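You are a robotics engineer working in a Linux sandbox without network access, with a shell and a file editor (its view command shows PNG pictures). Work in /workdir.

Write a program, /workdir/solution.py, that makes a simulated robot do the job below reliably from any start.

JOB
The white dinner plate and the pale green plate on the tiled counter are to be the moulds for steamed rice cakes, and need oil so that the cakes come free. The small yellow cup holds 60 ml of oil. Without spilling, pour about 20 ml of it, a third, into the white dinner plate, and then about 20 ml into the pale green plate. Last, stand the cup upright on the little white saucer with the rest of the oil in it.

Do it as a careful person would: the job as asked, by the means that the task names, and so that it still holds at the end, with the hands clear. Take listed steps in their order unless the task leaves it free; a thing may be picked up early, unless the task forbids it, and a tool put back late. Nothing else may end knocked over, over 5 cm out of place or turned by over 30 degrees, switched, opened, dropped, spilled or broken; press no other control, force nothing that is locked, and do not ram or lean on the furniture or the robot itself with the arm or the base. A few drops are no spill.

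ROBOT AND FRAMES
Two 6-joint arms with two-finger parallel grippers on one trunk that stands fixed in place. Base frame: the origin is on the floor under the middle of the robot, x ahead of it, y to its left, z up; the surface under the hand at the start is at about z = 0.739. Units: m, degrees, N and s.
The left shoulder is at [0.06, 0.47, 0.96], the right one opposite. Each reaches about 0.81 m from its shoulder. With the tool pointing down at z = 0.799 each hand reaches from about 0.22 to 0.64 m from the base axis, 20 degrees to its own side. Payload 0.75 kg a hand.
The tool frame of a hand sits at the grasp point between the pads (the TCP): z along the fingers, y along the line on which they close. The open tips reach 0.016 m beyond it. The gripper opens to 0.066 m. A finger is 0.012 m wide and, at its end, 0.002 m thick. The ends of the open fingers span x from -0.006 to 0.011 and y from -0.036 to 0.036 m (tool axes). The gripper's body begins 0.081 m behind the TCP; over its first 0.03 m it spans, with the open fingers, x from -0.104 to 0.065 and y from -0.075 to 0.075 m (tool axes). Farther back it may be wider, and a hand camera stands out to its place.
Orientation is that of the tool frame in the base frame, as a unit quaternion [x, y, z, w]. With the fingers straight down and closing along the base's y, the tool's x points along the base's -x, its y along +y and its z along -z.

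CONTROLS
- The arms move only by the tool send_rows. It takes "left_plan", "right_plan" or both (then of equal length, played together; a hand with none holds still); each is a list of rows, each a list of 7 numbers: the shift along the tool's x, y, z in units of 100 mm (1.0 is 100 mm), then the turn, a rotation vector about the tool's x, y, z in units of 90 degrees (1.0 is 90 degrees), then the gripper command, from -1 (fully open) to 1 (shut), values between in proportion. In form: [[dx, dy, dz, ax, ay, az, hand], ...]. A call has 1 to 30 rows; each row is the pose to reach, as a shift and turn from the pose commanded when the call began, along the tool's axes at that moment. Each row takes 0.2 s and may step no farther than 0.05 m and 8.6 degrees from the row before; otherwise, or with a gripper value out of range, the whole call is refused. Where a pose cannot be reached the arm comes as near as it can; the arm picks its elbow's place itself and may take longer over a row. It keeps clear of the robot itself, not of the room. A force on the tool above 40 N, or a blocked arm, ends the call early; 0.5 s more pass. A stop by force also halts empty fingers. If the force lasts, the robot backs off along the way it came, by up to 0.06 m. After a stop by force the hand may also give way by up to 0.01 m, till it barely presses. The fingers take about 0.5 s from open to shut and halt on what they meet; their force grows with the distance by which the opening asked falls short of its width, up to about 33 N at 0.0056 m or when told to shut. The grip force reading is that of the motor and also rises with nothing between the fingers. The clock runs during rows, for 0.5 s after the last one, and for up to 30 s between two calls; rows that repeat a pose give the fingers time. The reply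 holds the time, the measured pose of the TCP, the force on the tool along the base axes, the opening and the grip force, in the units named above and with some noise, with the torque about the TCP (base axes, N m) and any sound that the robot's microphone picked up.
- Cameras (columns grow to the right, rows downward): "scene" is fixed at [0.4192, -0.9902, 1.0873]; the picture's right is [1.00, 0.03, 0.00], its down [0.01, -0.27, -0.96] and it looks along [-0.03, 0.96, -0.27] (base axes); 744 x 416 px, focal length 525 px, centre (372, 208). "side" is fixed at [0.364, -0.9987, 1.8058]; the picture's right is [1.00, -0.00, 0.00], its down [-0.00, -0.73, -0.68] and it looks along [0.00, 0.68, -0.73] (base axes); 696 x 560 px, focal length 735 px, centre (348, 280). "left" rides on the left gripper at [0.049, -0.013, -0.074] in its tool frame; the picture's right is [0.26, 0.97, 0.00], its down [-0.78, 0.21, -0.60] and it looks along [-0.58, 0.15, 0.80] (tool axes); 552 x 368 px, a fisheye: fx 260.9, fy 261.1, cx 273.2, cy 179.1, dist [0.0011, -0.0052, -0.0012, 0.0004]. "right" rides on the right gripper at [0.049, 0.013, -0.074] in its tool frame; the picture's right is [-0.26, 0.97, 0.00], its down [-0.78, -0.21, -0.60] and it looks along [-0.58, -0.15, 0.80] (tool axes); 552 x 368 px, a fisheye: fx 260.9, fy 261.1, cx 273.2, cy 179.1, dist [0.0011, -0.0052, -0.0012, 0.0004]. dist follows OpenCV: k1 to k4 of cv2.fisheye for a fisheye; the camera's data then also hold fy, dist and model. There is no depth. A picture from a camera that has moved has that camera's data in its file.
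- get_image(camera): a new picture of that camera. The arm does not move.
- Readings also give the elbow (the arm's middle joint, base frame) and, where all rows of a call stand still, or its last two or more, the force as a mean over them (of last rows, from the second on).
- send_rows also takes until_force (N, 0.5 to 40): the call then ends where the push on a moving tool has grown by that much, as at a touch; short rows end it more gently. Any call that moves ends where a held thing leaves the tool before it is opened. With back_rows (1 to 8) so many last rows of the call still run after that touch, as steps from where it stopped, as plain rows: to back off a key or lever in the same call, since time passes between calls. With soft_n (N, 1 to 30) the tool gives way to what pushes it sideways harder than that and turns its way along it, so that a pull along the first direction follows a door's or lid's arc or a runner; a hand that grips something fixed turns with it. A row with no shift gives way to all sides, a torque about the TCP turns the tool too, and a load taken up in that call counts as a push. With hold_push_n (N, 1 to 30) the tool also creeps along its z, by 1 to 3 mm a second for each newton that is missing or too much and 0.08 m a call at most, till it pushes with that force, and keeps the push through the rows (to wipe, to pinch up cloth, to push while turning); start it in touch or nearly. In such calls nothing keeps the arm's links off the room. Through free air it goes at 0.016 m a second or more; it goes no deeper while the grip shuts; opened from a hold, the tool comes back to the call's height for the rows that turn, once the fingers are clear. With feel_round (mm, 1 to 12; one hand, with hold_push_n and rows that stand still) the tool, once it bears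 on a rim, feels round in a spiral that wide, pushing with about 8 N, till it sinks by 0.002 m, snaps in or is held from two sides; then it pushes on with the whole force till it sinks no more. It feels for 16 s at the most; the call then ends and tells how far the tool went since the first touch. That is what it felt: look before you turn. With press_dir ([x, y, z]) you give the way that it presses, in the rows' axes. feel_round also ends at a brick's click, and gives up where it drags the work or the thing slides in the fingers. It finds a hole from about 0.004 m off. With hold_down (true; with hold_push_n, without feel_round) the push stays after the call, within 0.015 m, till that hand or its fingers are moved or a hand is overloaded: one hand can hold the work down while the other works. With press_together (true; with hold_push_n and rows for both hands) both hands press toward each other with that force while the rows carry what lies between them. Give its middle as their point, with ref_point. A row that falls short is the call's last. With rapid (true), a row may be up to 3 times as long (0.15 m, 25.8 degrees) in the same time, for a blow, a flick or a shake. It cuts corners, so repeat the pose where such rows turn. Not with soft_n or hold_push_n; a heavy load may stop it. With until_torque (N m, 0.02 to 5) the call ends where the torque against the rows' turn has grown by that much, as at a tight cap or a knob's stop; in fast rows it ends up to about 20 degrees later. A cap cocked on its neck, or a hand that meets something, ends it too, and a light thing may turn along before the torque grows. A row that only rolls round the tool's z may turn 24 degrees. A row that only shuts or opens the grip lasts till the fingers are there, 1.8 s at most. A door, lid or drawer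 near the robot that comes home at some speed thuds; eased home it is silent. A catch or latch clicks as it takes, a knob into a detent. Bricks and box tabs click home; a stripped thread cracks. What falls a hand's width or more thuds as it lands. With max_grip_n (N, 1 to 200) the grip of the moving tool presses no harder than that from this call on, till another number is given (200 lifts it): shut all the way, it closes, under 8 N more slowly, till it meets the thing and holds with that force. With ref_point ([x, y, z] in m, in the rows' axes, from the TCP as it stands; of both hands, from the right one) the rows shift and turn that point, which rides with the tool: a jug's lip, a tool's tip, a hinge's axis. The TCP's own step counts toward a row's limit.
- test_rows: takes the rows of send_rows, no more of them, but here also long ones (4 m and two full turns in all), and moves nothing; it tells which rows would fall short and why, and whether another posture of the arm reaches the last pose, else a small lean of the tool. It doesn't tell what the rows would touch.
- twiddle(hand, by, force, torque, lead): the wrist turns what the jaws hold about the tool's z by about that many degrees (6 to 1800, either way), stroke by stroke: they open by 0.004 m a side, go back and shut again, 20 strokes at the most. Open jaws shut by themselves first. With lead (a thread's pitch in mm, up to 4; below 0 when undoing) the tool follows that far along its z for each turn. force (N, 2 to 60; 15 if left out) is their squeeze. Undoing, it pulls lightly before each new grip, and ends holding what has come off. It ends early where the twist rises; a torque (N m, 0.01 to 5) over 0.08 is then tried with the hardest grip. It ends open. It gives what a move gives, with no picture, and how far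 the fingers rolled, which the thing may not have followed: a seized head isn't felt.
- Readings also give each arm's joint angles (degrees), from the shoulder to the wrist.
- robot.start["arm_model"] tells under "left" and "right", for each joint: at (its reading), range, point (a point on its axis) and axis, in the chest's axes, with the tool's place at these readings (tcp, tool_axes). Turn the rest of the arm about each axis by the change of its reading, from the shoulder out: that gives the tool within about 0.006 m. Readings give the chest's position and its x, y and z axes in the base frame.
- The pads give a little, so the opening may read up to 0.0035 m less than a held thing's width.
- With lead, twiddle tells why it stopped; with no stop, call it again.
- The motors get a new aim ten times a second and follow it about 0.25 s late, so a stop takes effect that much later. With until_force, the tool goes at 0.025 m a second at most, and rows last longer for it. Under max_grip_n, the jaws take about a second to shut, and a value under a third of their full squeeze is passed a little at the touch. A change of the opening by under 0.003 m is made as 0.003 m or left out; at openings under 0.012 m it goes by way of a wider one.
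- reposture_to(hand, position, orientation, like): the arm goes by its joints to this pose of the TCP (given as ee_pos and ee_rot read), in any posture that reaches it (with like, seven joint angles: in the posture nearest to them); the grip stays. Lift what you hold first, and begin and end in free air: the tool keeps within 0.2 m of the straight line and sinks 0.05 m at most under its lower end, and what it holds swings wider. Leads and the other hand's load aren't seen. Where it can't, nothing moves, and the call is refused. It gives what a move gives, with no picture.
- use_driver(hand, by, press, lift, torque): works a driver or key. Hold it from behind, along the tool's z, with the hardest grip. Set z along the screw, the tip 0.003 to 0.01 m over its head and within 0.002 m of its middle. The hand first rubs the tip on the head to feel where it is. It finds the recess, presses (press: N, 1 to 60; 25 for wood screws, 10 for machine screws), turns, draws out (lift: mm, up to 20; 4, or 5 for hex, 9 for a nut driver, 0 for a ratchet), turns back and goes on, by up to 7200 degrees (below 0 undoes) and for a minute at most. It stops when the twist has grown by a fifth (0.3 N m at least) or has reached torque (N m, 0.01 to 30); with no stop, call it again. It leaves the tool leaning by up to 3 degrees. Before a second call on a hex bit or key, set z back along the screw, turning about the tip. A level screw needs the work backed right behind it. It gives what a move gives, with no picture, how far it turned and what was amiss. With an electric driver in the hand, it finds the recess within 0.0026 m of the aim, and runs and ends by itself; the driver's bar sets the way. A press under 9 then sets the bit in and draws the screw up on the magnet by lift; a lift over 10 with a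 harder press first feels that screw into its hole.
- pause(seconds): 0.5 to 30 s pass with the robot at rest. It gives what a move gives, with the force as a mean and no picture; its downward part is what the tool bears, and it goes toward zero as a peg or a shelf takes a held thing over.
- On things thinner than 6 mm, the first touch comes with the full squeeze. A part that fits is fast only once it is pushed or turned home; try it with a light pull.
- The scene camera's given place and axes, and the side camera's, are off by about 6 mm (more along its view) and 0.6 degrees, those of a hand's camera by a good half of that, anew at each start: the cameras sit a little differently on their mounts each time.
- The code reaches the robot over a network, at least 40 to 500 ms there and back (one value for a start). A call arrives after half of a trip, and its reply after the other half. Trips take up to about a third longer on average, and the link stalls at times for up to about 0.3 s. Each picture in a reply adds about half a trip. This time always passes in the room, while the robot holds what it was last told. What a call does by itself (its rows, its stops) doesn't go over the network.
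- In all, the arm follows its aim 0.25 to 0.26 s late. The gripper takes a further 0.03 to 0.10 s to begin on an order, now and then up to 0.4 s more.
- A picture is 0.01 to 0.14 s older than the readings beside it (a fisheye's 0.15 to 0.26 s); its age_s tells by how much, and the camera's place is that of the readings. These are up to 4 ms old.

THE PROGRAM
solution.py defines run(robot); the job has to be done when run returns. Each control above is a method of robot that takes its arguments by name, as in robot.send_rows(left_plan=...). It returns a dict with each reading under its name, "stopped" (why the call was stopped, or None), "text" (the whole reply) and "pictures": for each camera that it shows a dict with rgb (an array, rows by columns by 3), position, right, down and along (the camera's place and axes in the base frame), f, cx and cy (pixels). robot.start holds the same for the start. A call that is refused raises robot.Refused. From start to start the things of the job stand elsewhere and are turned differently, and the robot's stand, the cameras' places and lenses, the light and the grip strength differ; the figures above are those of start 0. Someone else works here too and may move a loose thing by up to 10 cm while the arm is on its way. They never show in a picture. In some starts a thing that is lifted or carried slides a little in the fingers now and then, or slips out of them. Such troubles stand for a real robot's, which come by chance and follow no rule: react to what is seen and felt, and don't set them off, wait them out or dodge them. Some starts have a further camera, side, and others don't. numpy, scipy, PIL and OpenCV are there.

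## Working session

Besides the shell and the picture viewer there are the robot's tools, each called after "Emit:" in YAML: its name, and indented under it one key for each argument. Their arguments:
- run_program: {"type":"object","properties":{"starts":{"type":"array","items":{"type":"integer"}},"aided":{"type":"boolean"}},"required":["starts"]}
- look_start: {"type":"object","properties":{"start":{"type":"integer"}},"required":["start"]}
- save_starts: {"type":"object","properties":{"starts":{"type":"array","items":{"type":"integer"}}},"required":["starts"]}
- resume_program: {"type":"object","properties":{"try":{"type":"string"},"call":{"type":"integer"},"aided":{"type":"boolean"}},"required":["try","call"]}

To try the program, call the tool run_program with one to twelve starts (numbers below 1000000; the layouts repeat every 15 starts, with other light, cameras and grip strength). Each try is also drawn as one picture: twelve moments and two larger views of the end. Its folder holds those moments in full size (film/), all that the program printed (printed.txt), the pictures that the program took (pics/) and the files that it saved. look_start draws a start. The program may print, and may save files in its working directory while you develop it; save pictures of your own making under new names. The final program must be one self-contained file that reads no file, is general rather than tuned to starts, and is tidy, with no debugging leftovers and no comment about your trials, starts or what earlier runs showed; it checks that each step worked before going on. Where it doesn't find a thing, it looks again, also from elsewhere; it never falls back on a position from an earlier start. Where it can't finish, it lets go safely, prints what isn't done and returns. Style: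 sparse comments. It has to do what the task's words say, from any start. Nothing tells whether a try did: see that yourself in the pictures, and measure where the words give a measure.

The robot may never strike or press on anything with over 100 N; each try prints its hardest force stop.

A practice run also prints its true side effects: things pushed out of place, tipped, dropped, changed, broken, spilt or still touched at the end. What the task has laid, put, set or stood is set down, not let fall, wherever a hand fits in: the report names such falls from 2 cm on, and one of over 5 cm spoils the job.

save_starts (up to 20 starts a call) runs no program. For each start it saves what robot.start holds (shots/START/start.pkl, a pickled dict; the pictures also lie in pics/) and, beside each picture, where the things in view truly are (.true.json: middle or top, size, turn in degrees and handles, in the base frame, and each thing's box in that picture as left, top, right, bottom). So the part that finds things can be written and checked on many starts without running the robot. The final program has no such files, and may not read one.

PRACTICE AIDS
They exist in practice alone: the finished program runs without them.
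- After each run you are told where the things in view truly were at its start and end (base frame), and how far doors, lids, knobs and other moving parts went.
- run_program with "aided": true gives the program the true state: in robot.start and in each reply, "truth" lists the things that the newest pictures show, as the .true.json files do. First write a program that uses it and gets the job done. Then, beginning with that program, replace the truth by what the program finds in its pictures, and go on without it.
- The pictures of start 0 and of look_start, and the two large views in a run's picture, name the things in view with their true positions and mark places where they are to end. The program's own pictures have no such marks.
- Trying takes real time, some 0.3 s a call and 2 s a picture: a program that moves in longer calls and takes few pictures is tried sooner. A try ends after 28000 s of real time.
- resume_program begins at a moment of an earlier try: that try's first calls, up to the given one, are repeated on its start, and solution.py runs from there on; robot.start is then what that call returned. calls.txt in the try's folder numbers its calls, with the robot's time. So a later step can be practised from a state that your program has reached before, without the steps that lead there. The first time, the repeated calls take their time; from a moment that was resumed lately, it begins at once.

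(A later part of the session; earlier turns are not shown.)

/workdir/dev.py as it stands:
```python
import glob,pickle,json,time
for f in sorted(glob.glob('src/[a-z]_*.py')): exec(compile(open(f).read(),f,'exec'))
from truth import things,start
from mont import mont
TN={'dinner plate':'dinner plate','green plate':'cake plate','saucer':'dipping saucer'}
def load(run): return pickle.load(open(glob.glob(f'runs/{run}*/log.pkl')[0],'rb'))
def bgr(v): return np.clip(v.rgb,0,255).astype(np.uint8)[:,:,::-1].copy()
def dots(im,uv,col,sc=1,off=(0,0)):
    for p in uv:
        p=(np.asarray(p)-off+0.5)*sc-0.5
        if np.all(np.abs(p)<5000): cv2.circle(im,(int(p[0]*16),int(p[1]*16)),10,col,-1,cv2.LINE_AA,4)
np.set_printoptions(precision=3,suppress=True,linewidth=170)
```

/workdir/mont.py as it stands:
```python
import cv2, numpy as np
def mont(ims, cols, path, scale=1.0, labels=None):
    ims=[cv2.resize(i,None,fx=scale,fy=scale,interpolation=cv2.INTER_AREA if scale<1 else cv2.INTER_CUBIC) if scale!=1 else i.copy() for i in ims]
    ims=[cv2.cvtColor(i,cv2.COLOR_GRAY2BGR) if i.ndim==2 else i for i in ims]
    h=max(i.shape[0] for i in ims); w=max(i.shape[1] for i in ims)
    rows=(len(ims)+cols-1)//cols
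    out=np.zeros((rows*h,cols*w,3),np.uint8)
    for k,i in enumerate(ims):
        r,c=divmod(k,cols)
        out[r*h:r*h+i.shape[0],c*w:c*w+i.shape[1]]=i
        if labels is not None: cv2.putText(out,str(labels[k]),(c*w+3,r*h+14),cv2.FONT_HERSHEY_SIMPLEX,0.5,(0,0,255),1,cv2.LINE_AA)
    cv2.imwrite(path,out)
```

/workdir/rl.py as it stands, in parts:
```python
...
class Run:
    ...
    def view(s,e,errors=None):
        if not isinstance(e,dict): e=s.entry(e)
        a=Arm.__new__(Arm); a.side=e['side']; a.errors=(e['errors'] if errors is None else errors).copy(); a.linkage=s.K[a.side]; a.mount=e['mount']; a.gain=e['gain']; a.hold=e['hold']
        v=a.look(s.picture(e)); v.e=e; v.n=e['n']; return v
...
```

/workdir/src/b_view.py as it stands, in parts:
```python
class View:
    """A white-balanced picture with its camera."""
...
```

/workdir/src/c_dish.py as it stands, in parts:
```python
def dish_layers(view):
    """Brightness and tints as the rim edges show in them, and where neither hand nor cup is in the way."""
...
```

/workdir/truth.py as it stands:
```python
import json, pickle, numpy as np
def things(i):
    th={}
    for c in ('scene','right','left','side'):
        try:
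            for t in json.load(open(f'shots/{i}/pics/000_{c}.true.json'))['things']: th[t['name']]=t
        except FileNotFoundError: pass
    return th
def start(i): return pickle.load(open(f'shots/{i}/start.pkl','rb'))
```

View /workdir/v/m.png

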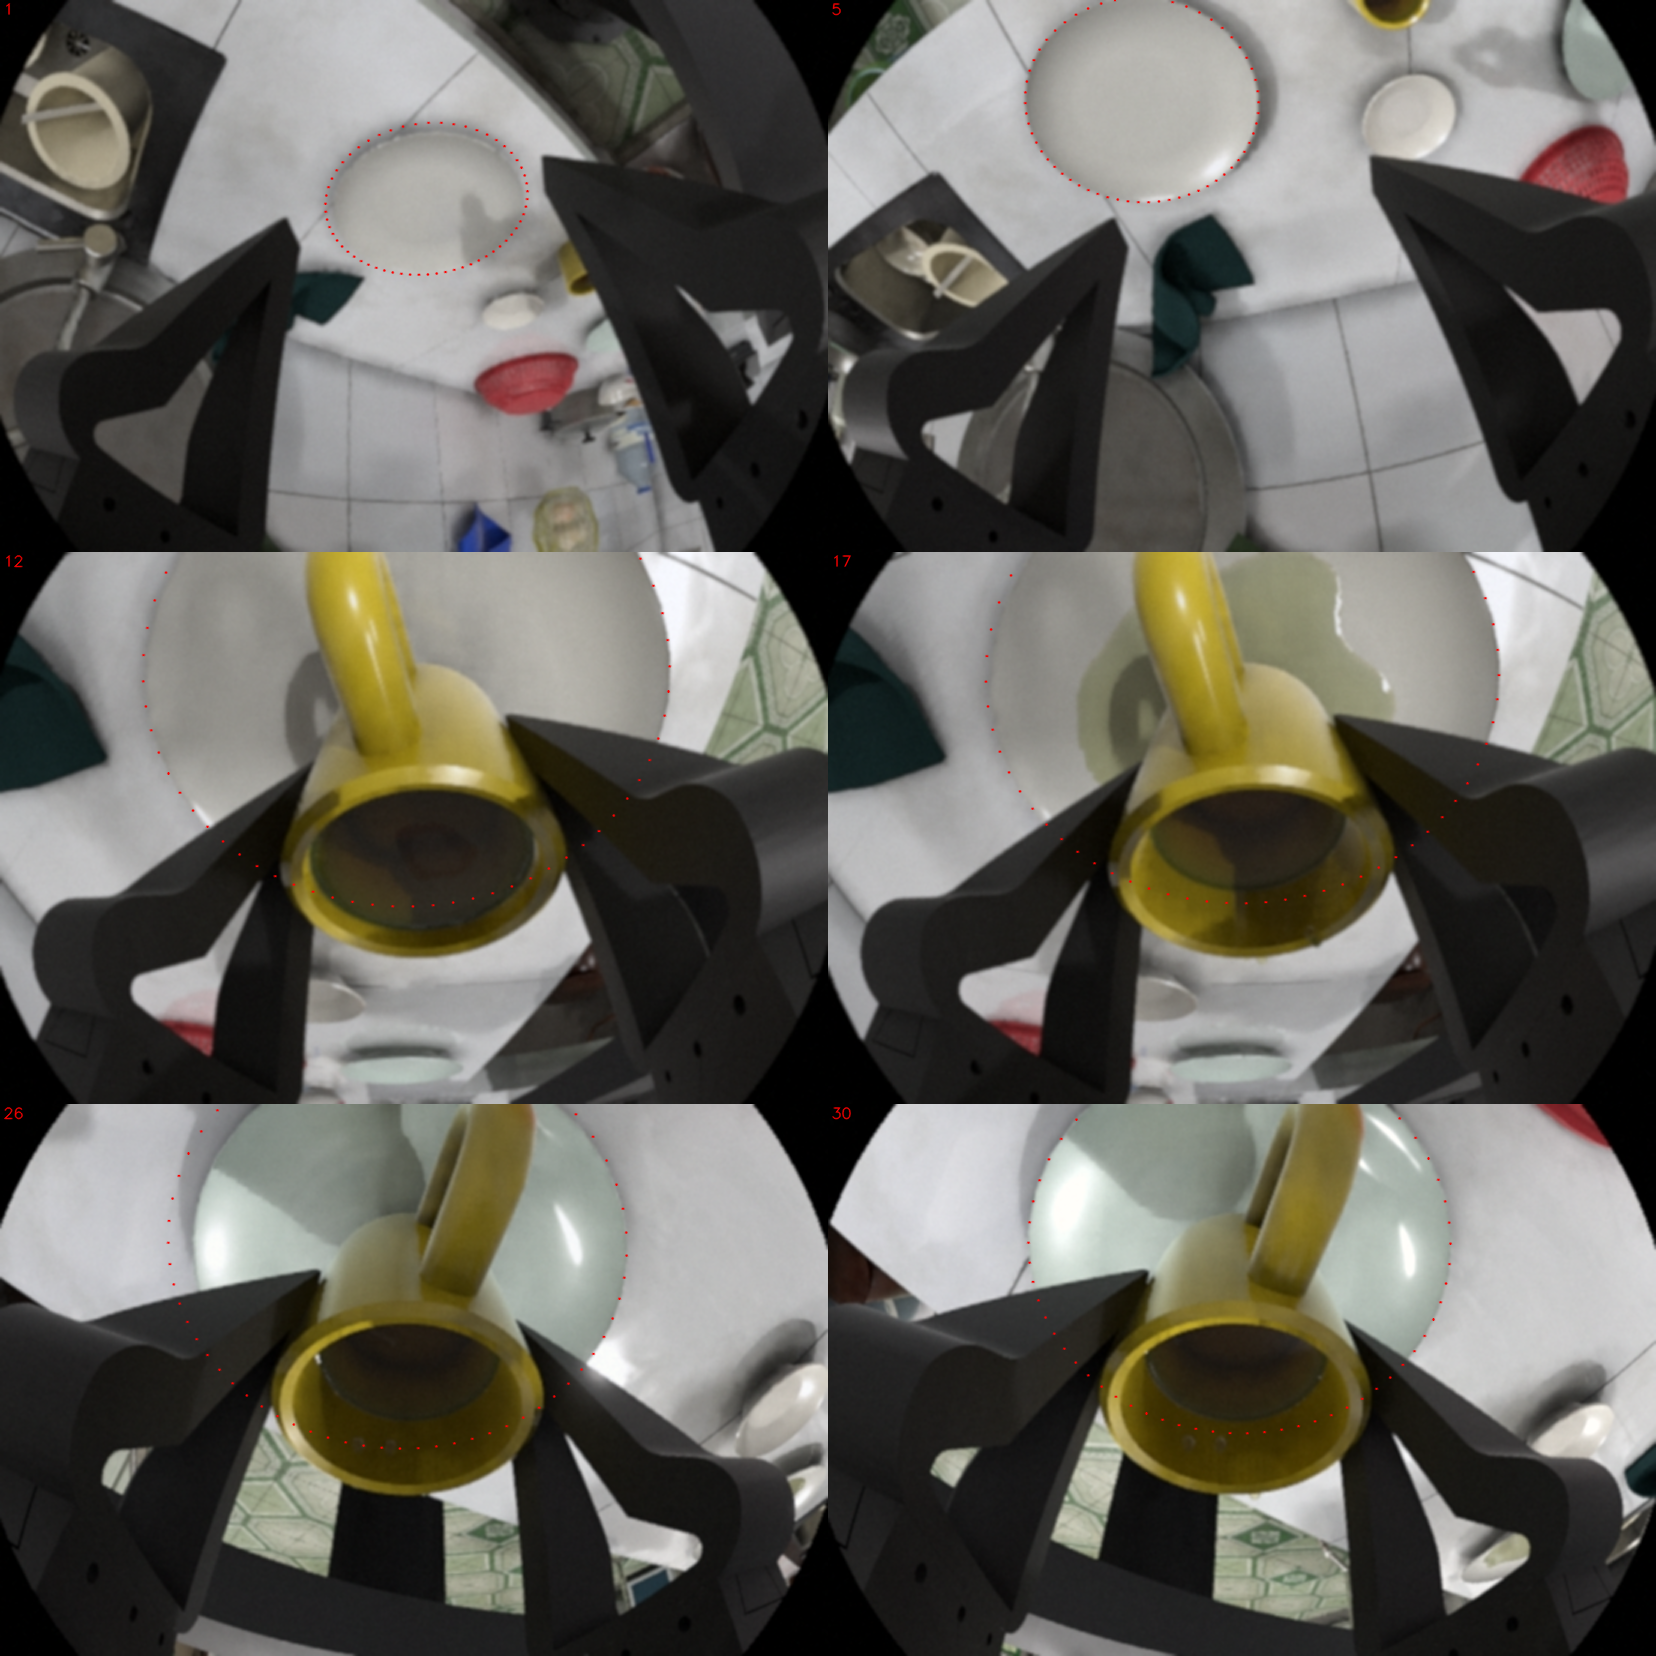

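```bash
cd /workdir; for d in runs/005*; do ls -la --time-style=full-iso $d | head -12; ls -la --time-style=full-iso $d/pics | sed -n '4,5p;$p'; done; cat t8.py | head -60
```

```text
total 19300
drwxr-xr-x  4 agent agent     4096 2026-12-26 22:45:16.403780925 +0000 .
drwxr-xr-x 10 agent agent     4096 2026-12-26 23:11:33.383856315 +0000 ..
-rw-r--r--  1 agent agent     1250 1970-01-01 00:00:00.000000000 +0000 calls.txt
drwxr-xr-x  2 agent agent     4096 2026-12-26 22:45:16.395780925 +0000 film
-rw-r--r--  1 agent agent  1594082 1970-01-01 00:00:00.000000000 +0000 film.png
-rw-r--r--  1 agent agent 18122028 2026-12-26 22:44:59.155780101 +0000 log.pkl
-rw-r--r--  1 agent agent    11332 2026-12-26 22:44:59.143780100 +0000 moves.txt
drwxr-xr-x  2 agent agent     4096 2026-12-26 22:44:59.135124355 +0000 pics
-rw-r--r--  1 agent agent        0 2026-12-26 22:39:55.023591814 +0000 printed.txt
-rw-r--r--  1 agent agent     5019 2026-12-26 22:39:54.498926502 +0000 solution.py
-rw-r--r-- 1 agent agent    274 1970-01-01 00:00:00.000000000 +0000 000_left.json
-rw-r--r-- 1 agent agent 268629 1970-01-01 00:00:00.000000000 +0000 000_left.png
-rw-r--r-- 1 agent agent 462663 1970-01-01 00:00:00.000000000 +0000 079_scene.png
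total 19156
drwxr-xr-x  4 agent agent     4096 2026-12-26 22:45:29.751781564 +0000 .
drwxr-xr-x 10 agent agent     4096 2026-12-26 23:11:33.383856315 +0000 ..
-rw-r--r--  1 agent agent     1252 1970-01-01 00:00:00.000000000 +0000 calls.txt
drwxr-xr-x  2 agent agent     4096 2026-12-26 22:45:29.743781563 +0000 film
-rw-r--r--  1 agent agent  1440376 1970-01-01 00:00:00.000000000 +0000 film.png
-rw-r--r--  1 agent agent 18130980 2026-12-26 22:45:09.939780616 +0000 log.pkl
-rw-r--r--  1 agent agent    12070 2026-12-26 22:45:09.931780616 +0000 moves.txt
drwxr-xr-x  2 agent agent     4096 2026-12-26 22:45:09.922776690 +0000 pics
-rw-r--r--  1 agent agent        0 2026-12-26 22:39:53.882967204 +0000 printed.txt
-rw-r--r--  1 agent agent     5019 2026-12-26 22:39:53.343977521 +0000 solution.py
-rw-r--r-- 1 agent agent    270 1970-01-01 00:00:00.000000000 +0000 000_left.json
-rw-r--r-- 1 agent agent 324608 1970-01-01 00:00:00.000000000 +0000 000_left.png
-rw-r--r-- 1 agent agent 425014 1970-01-01 00:00:00.000000000 +0000 080_scene.png
total 19192
drwxr-xr-x  4 agent agent     4096 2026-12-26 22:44:55.419779922 +0000 .
drwxr-xr-x 10 agent agent     4096 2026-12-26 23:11:33.383856315 +0000 ..
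-rw-r--r--  1 agent agent     1248 1970-01-01 00:00:00.000000000 +0000 calls.txt
drwxr-xr-x  2 agent agent     4096 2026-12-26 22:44:55.411779922 +0000 film
-rw-r--r--  1 agent agent  1472386 1970-01-01 00:00:00.000000000 +0000 film.png
-rw-r--r--  1 agent agent 18137041 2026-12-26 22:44:35.663778978 +0000 log.pkl
-rw-r--r--  1 agent agent    12179 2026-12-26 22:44:35.651778977 +0000 moves.txt
drwxr-xr-x  2 agent agent     4096 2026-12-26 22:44:35.643894290 +0000 pics
-rw-r--r--  1 agent agent        0 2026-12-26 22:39:53.402263458 +0000 printed.txt
-rw-r--r--  1 agent agent     5019 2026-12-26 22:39:52.877099105 +0000 solution.py
-rw-r--r-- 1 agent agent    273 1970-01-01 00:00:00.000000000 +0000 000_left.json
-rw-r--r-- 1 agent agent 244642 1970-01-01 00:00:00.000000000 +0000 000_left.png
-rw-r--r-- 1 agent agent 484672 1970-01-01 00:00:00.000000000 +0000 078_scene.png
from dev import *
from scipy.optimize import least_squares
obs=pickle.load(open('obs.pkl','rb'))
def chain(m,q):
    R=np.eye(3); t=np.zeros(3); P=[];A=[]
    for j in (0,1,3,4,5,6):
        a=np.array(m['axis'][j]);p=np.array(m['point'][j])+[0,0,0.96]
        P.append(R@p+t);A.append(R@a)
        Q=turn(a*(q[j]-m['at'][j])*DEG); t=R@(p-Q@p)+t; R=R@Q
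    return np.array(P),np.array(A)
for st in (1,8,12):
  for h in ('right','left'):
    m=start(st)['arm_model'][h]; O=[o for o in obs if o[0]==st and o[1]==h]
    for mode in ('none','tool','joints','joints+sag','joints+sag+lash'):
        rows=[];rhs=[];raw=[]
        for _,_,k,name,tr,me,last,cp in O:
            P,A=chain(m,last[h+'_joint angles']); p=np.array(last[h+'_ee_pos']); R=Rotation.from_quat(last[h+'_ee_rot']).as_matrix()
            J=np.cross(A,me-P).T*DEG
            masses=[((P[1]+P[2])/2,0.8,1),((P[2]+P[4])/2,0.7,2),((P[4]+p)/2,0.6,5)]
            tau=np.array([sum(A[j]@np.cross(c-P[j],[0,0,-9.8*ms]) for c,ms,lim in masses if j<=lim) for j in range(6)])
            cols=[R*0.002,np.cross(R.T,me-cp).T*DEG*(3 if mode=='tool' else 0.4)]
            if mode=='tool': cols[0]=R*0.02
            if mode.startswith('joints'): cols.append(J*2)
            if 'sag' in mode: cols.append(J*tau*np.array([0,0.3,0.5,2,2,0]))
            if 'lash' in mode: cols.append(J*np.tanh(tau/0.1)*1.0)
            if mode=='none': cols=[np.zeros((3,1))]
            ray=unit(me-cp); d=np.linalg.norm(me-cp); W=(np.eye(3)-np.outer(ray,ray)*0.6)/0.002
            rows.append(W@np.hstack(cols)); rhs.append(W@(tr-me)); raw.append((np.hstack(cols),tr-me))
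        Am=np.vstack(rows);b=np.concatenate(rhs); x=np.linalg.solve(Am.T@Am+np.eye(Am.shape[1]),Am.T@b)
        res=np.array([e-c@x for c,e in raw])*1e3
        print(st,h,len(O),f'{mode:16}',np.round(np.sqrt((res**2).mean(0)),1),'max',np.round(np.abs(res).max(),0), np.round(x[6:12]*2,1) if 'joints' in mode else '', np.round(x[13:17]*[0.3,0.5,2,2],2) if 'sag' in mode else '',np.round(x[19:],1) if 'lash' in mode else '')
```

```bash
cd /workdir; cat > t16.py <<'E'
from rl import *
r=Run('007')
ims=[];labs=[]
for n in (1,12,26,7):
    v=r.view(n); L,c=dish_layers(v)
    for k in (1,2):
        x=cv2.GaussianBlur(L[...,k],(0,0),1.0)/(1.5 if k==1 else 1)
        ims.append(np.uint8(np.clip(128+x*1500,0,255))); labs.append(f'{n} '+('g-r' if k==1 else 'g-b'))
    ims.append(np.uint8(np.clip(v.yellow*255,0,255))); labs.append('yellow')
mont(ims,3,'v/m.png',1,labs)
E
python3 t16.py
```

```text
(no output)
```

View /workdir/v/m.png

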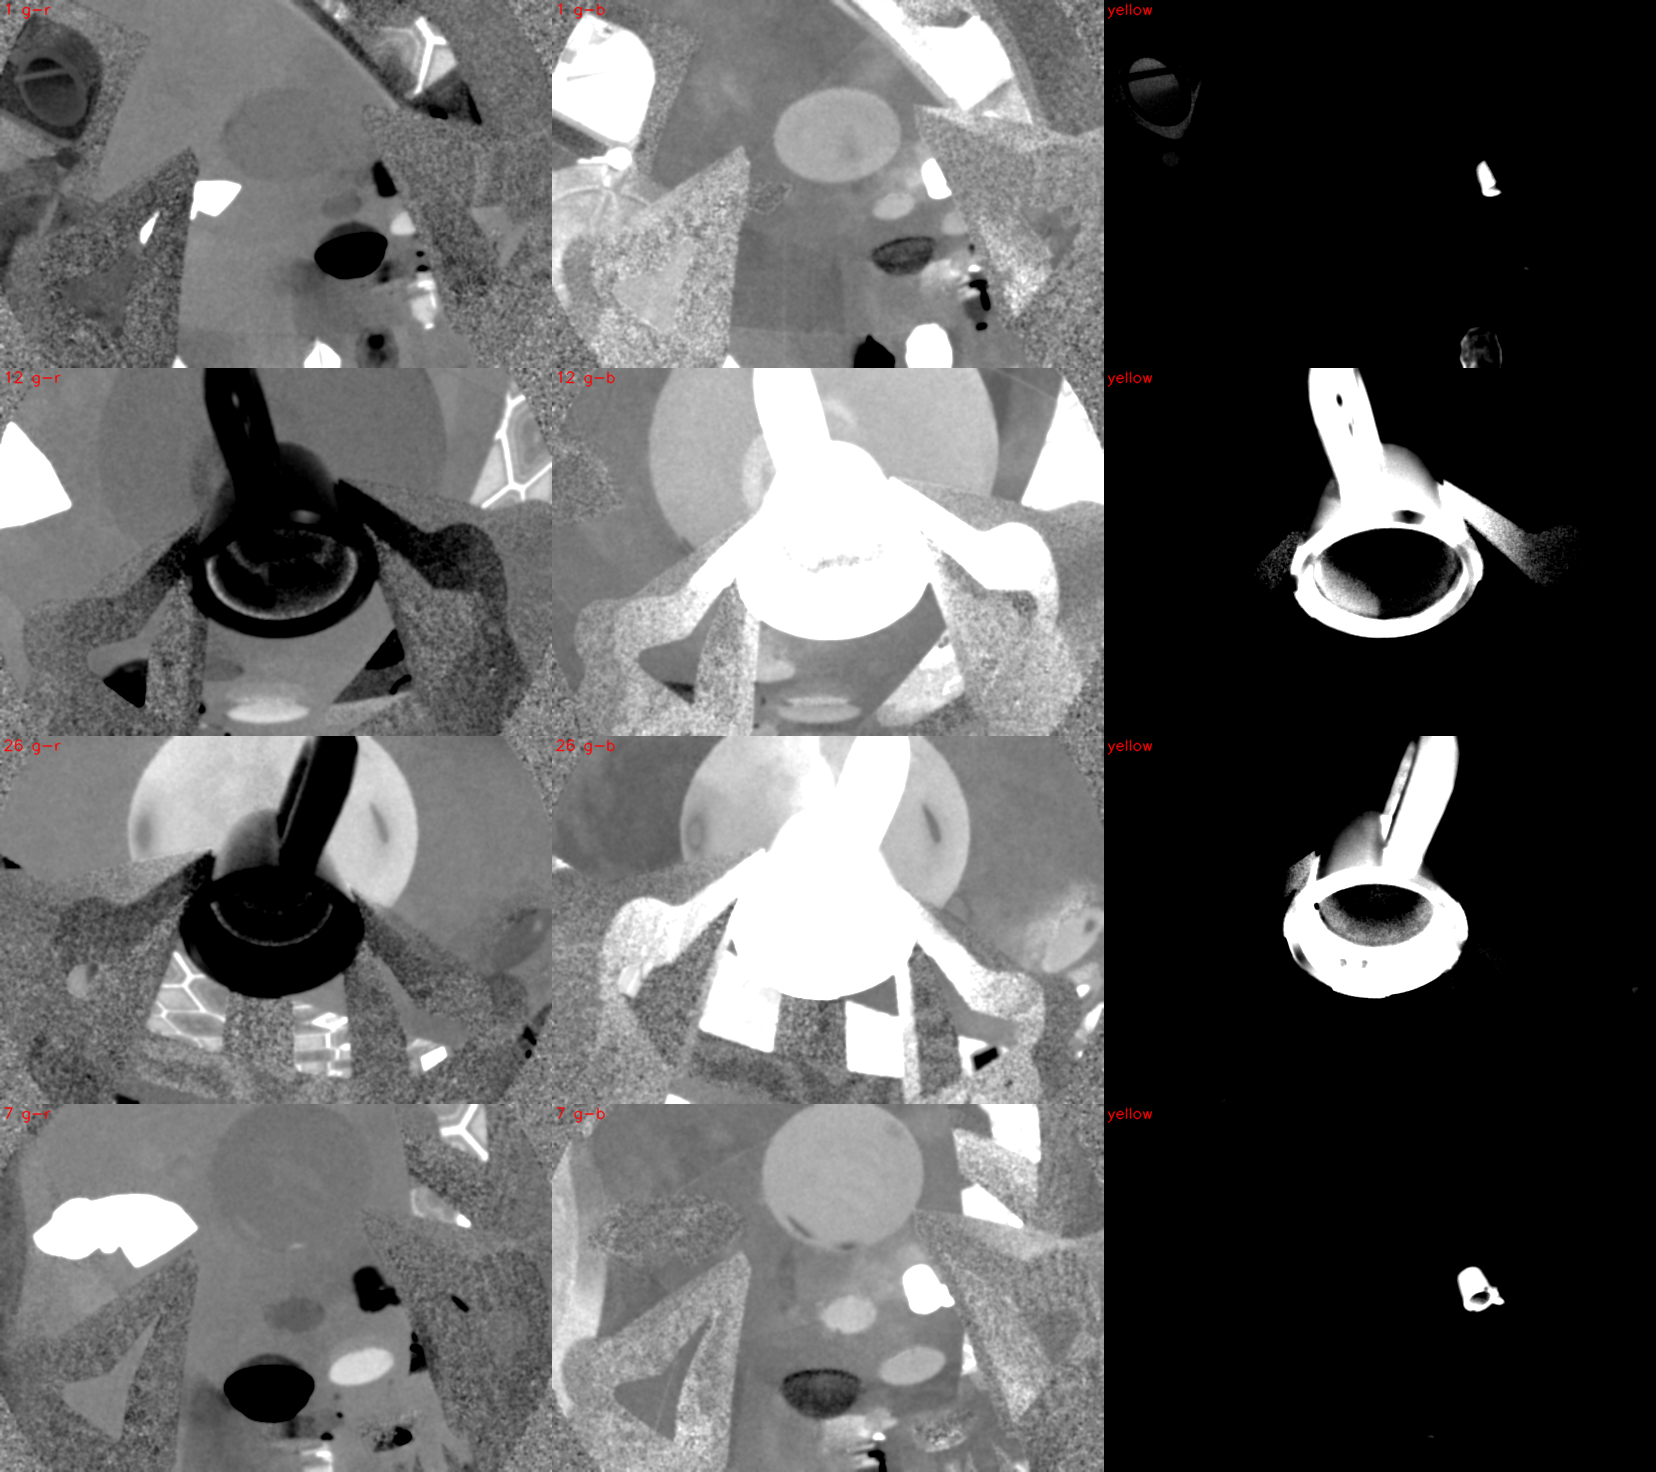

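```bash
cd /workdir; cat > t17.py <<'E'
from dev import *
ims=[];labs=[]
for i in range(15):
  for h in ('right','left'):
    v=View(start(i)['pictures'][h]); L,c=dish_layers(v)
    x=cv2.GaussianBlur(L[...,2],(0,0),1.0)
    ims.append(np.uint8(np.clip(128+x*1500,0,255))[:300]); labs.append(f'{i} {h}')
mont(ims,5,'v/m.png',0.6,labs)
E
python3 t17.py; cat t7.py; python3 -c "
import pickle
L=pickle.load(open('/workdir/runs/005_start1/log.pkl','rb')); print(type(L),len(L)); print(L[3].keys() if isinstance(L[3],dict) else L[3])"
```

```text
from dev import *
obs=[]
for st in (1,8,12):
    log=load(f'005_start{st}/'[:-1]) if st!=1 else pickle.load(open('runs/005_start1/log.pkl','rb'))
    s=start(st); th=things(st)
    for k,e in enumerate(log):
        h=e['cam']
        if h=='scene': continue
        v=View(e['pic'],View(s['pictures'][h]).gain)
        for name in DISHES:
            tr=np.array(th[TN[name]]['centre']); tr[2]=COUNTER+DISHES[name][1]
            if angle_between(unit(v.position-tr),UP)>58*DEG: continue
            ds=[fit_dish(v,name,m) for m in dish_candidates(v,name,tr,(0.06,0.06),2)]
            ds=[d for d in ds if d and d['fits']>0.85 and d['seen']>0.55]
            if ds: obs.append((st,h,k,name,tr,ds[0]['middle'],e['last'],v.position))
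        tr=np.array(th['small cup']['centre']); tr[2]=0.794
        for m in cup_candidates(v,tr,(0.06,0.06),1):
            c=track_cup(v,(m,UP),0.006)
            if c and c['fits']>0.8 and c['seen']>0.9 and np.linalg.norm(m-v.position)<0.33: obs.append((st,h,k,'cup',tr,c['middle'],e['last'],v.position))
pickle.dump(obs,open('obs.pkl','wb')); print(len(obs))
<class 'list'> 29
dict_keys(['tag', 'cam', 'pic', 'last', 'truth', 'cmd'])
```

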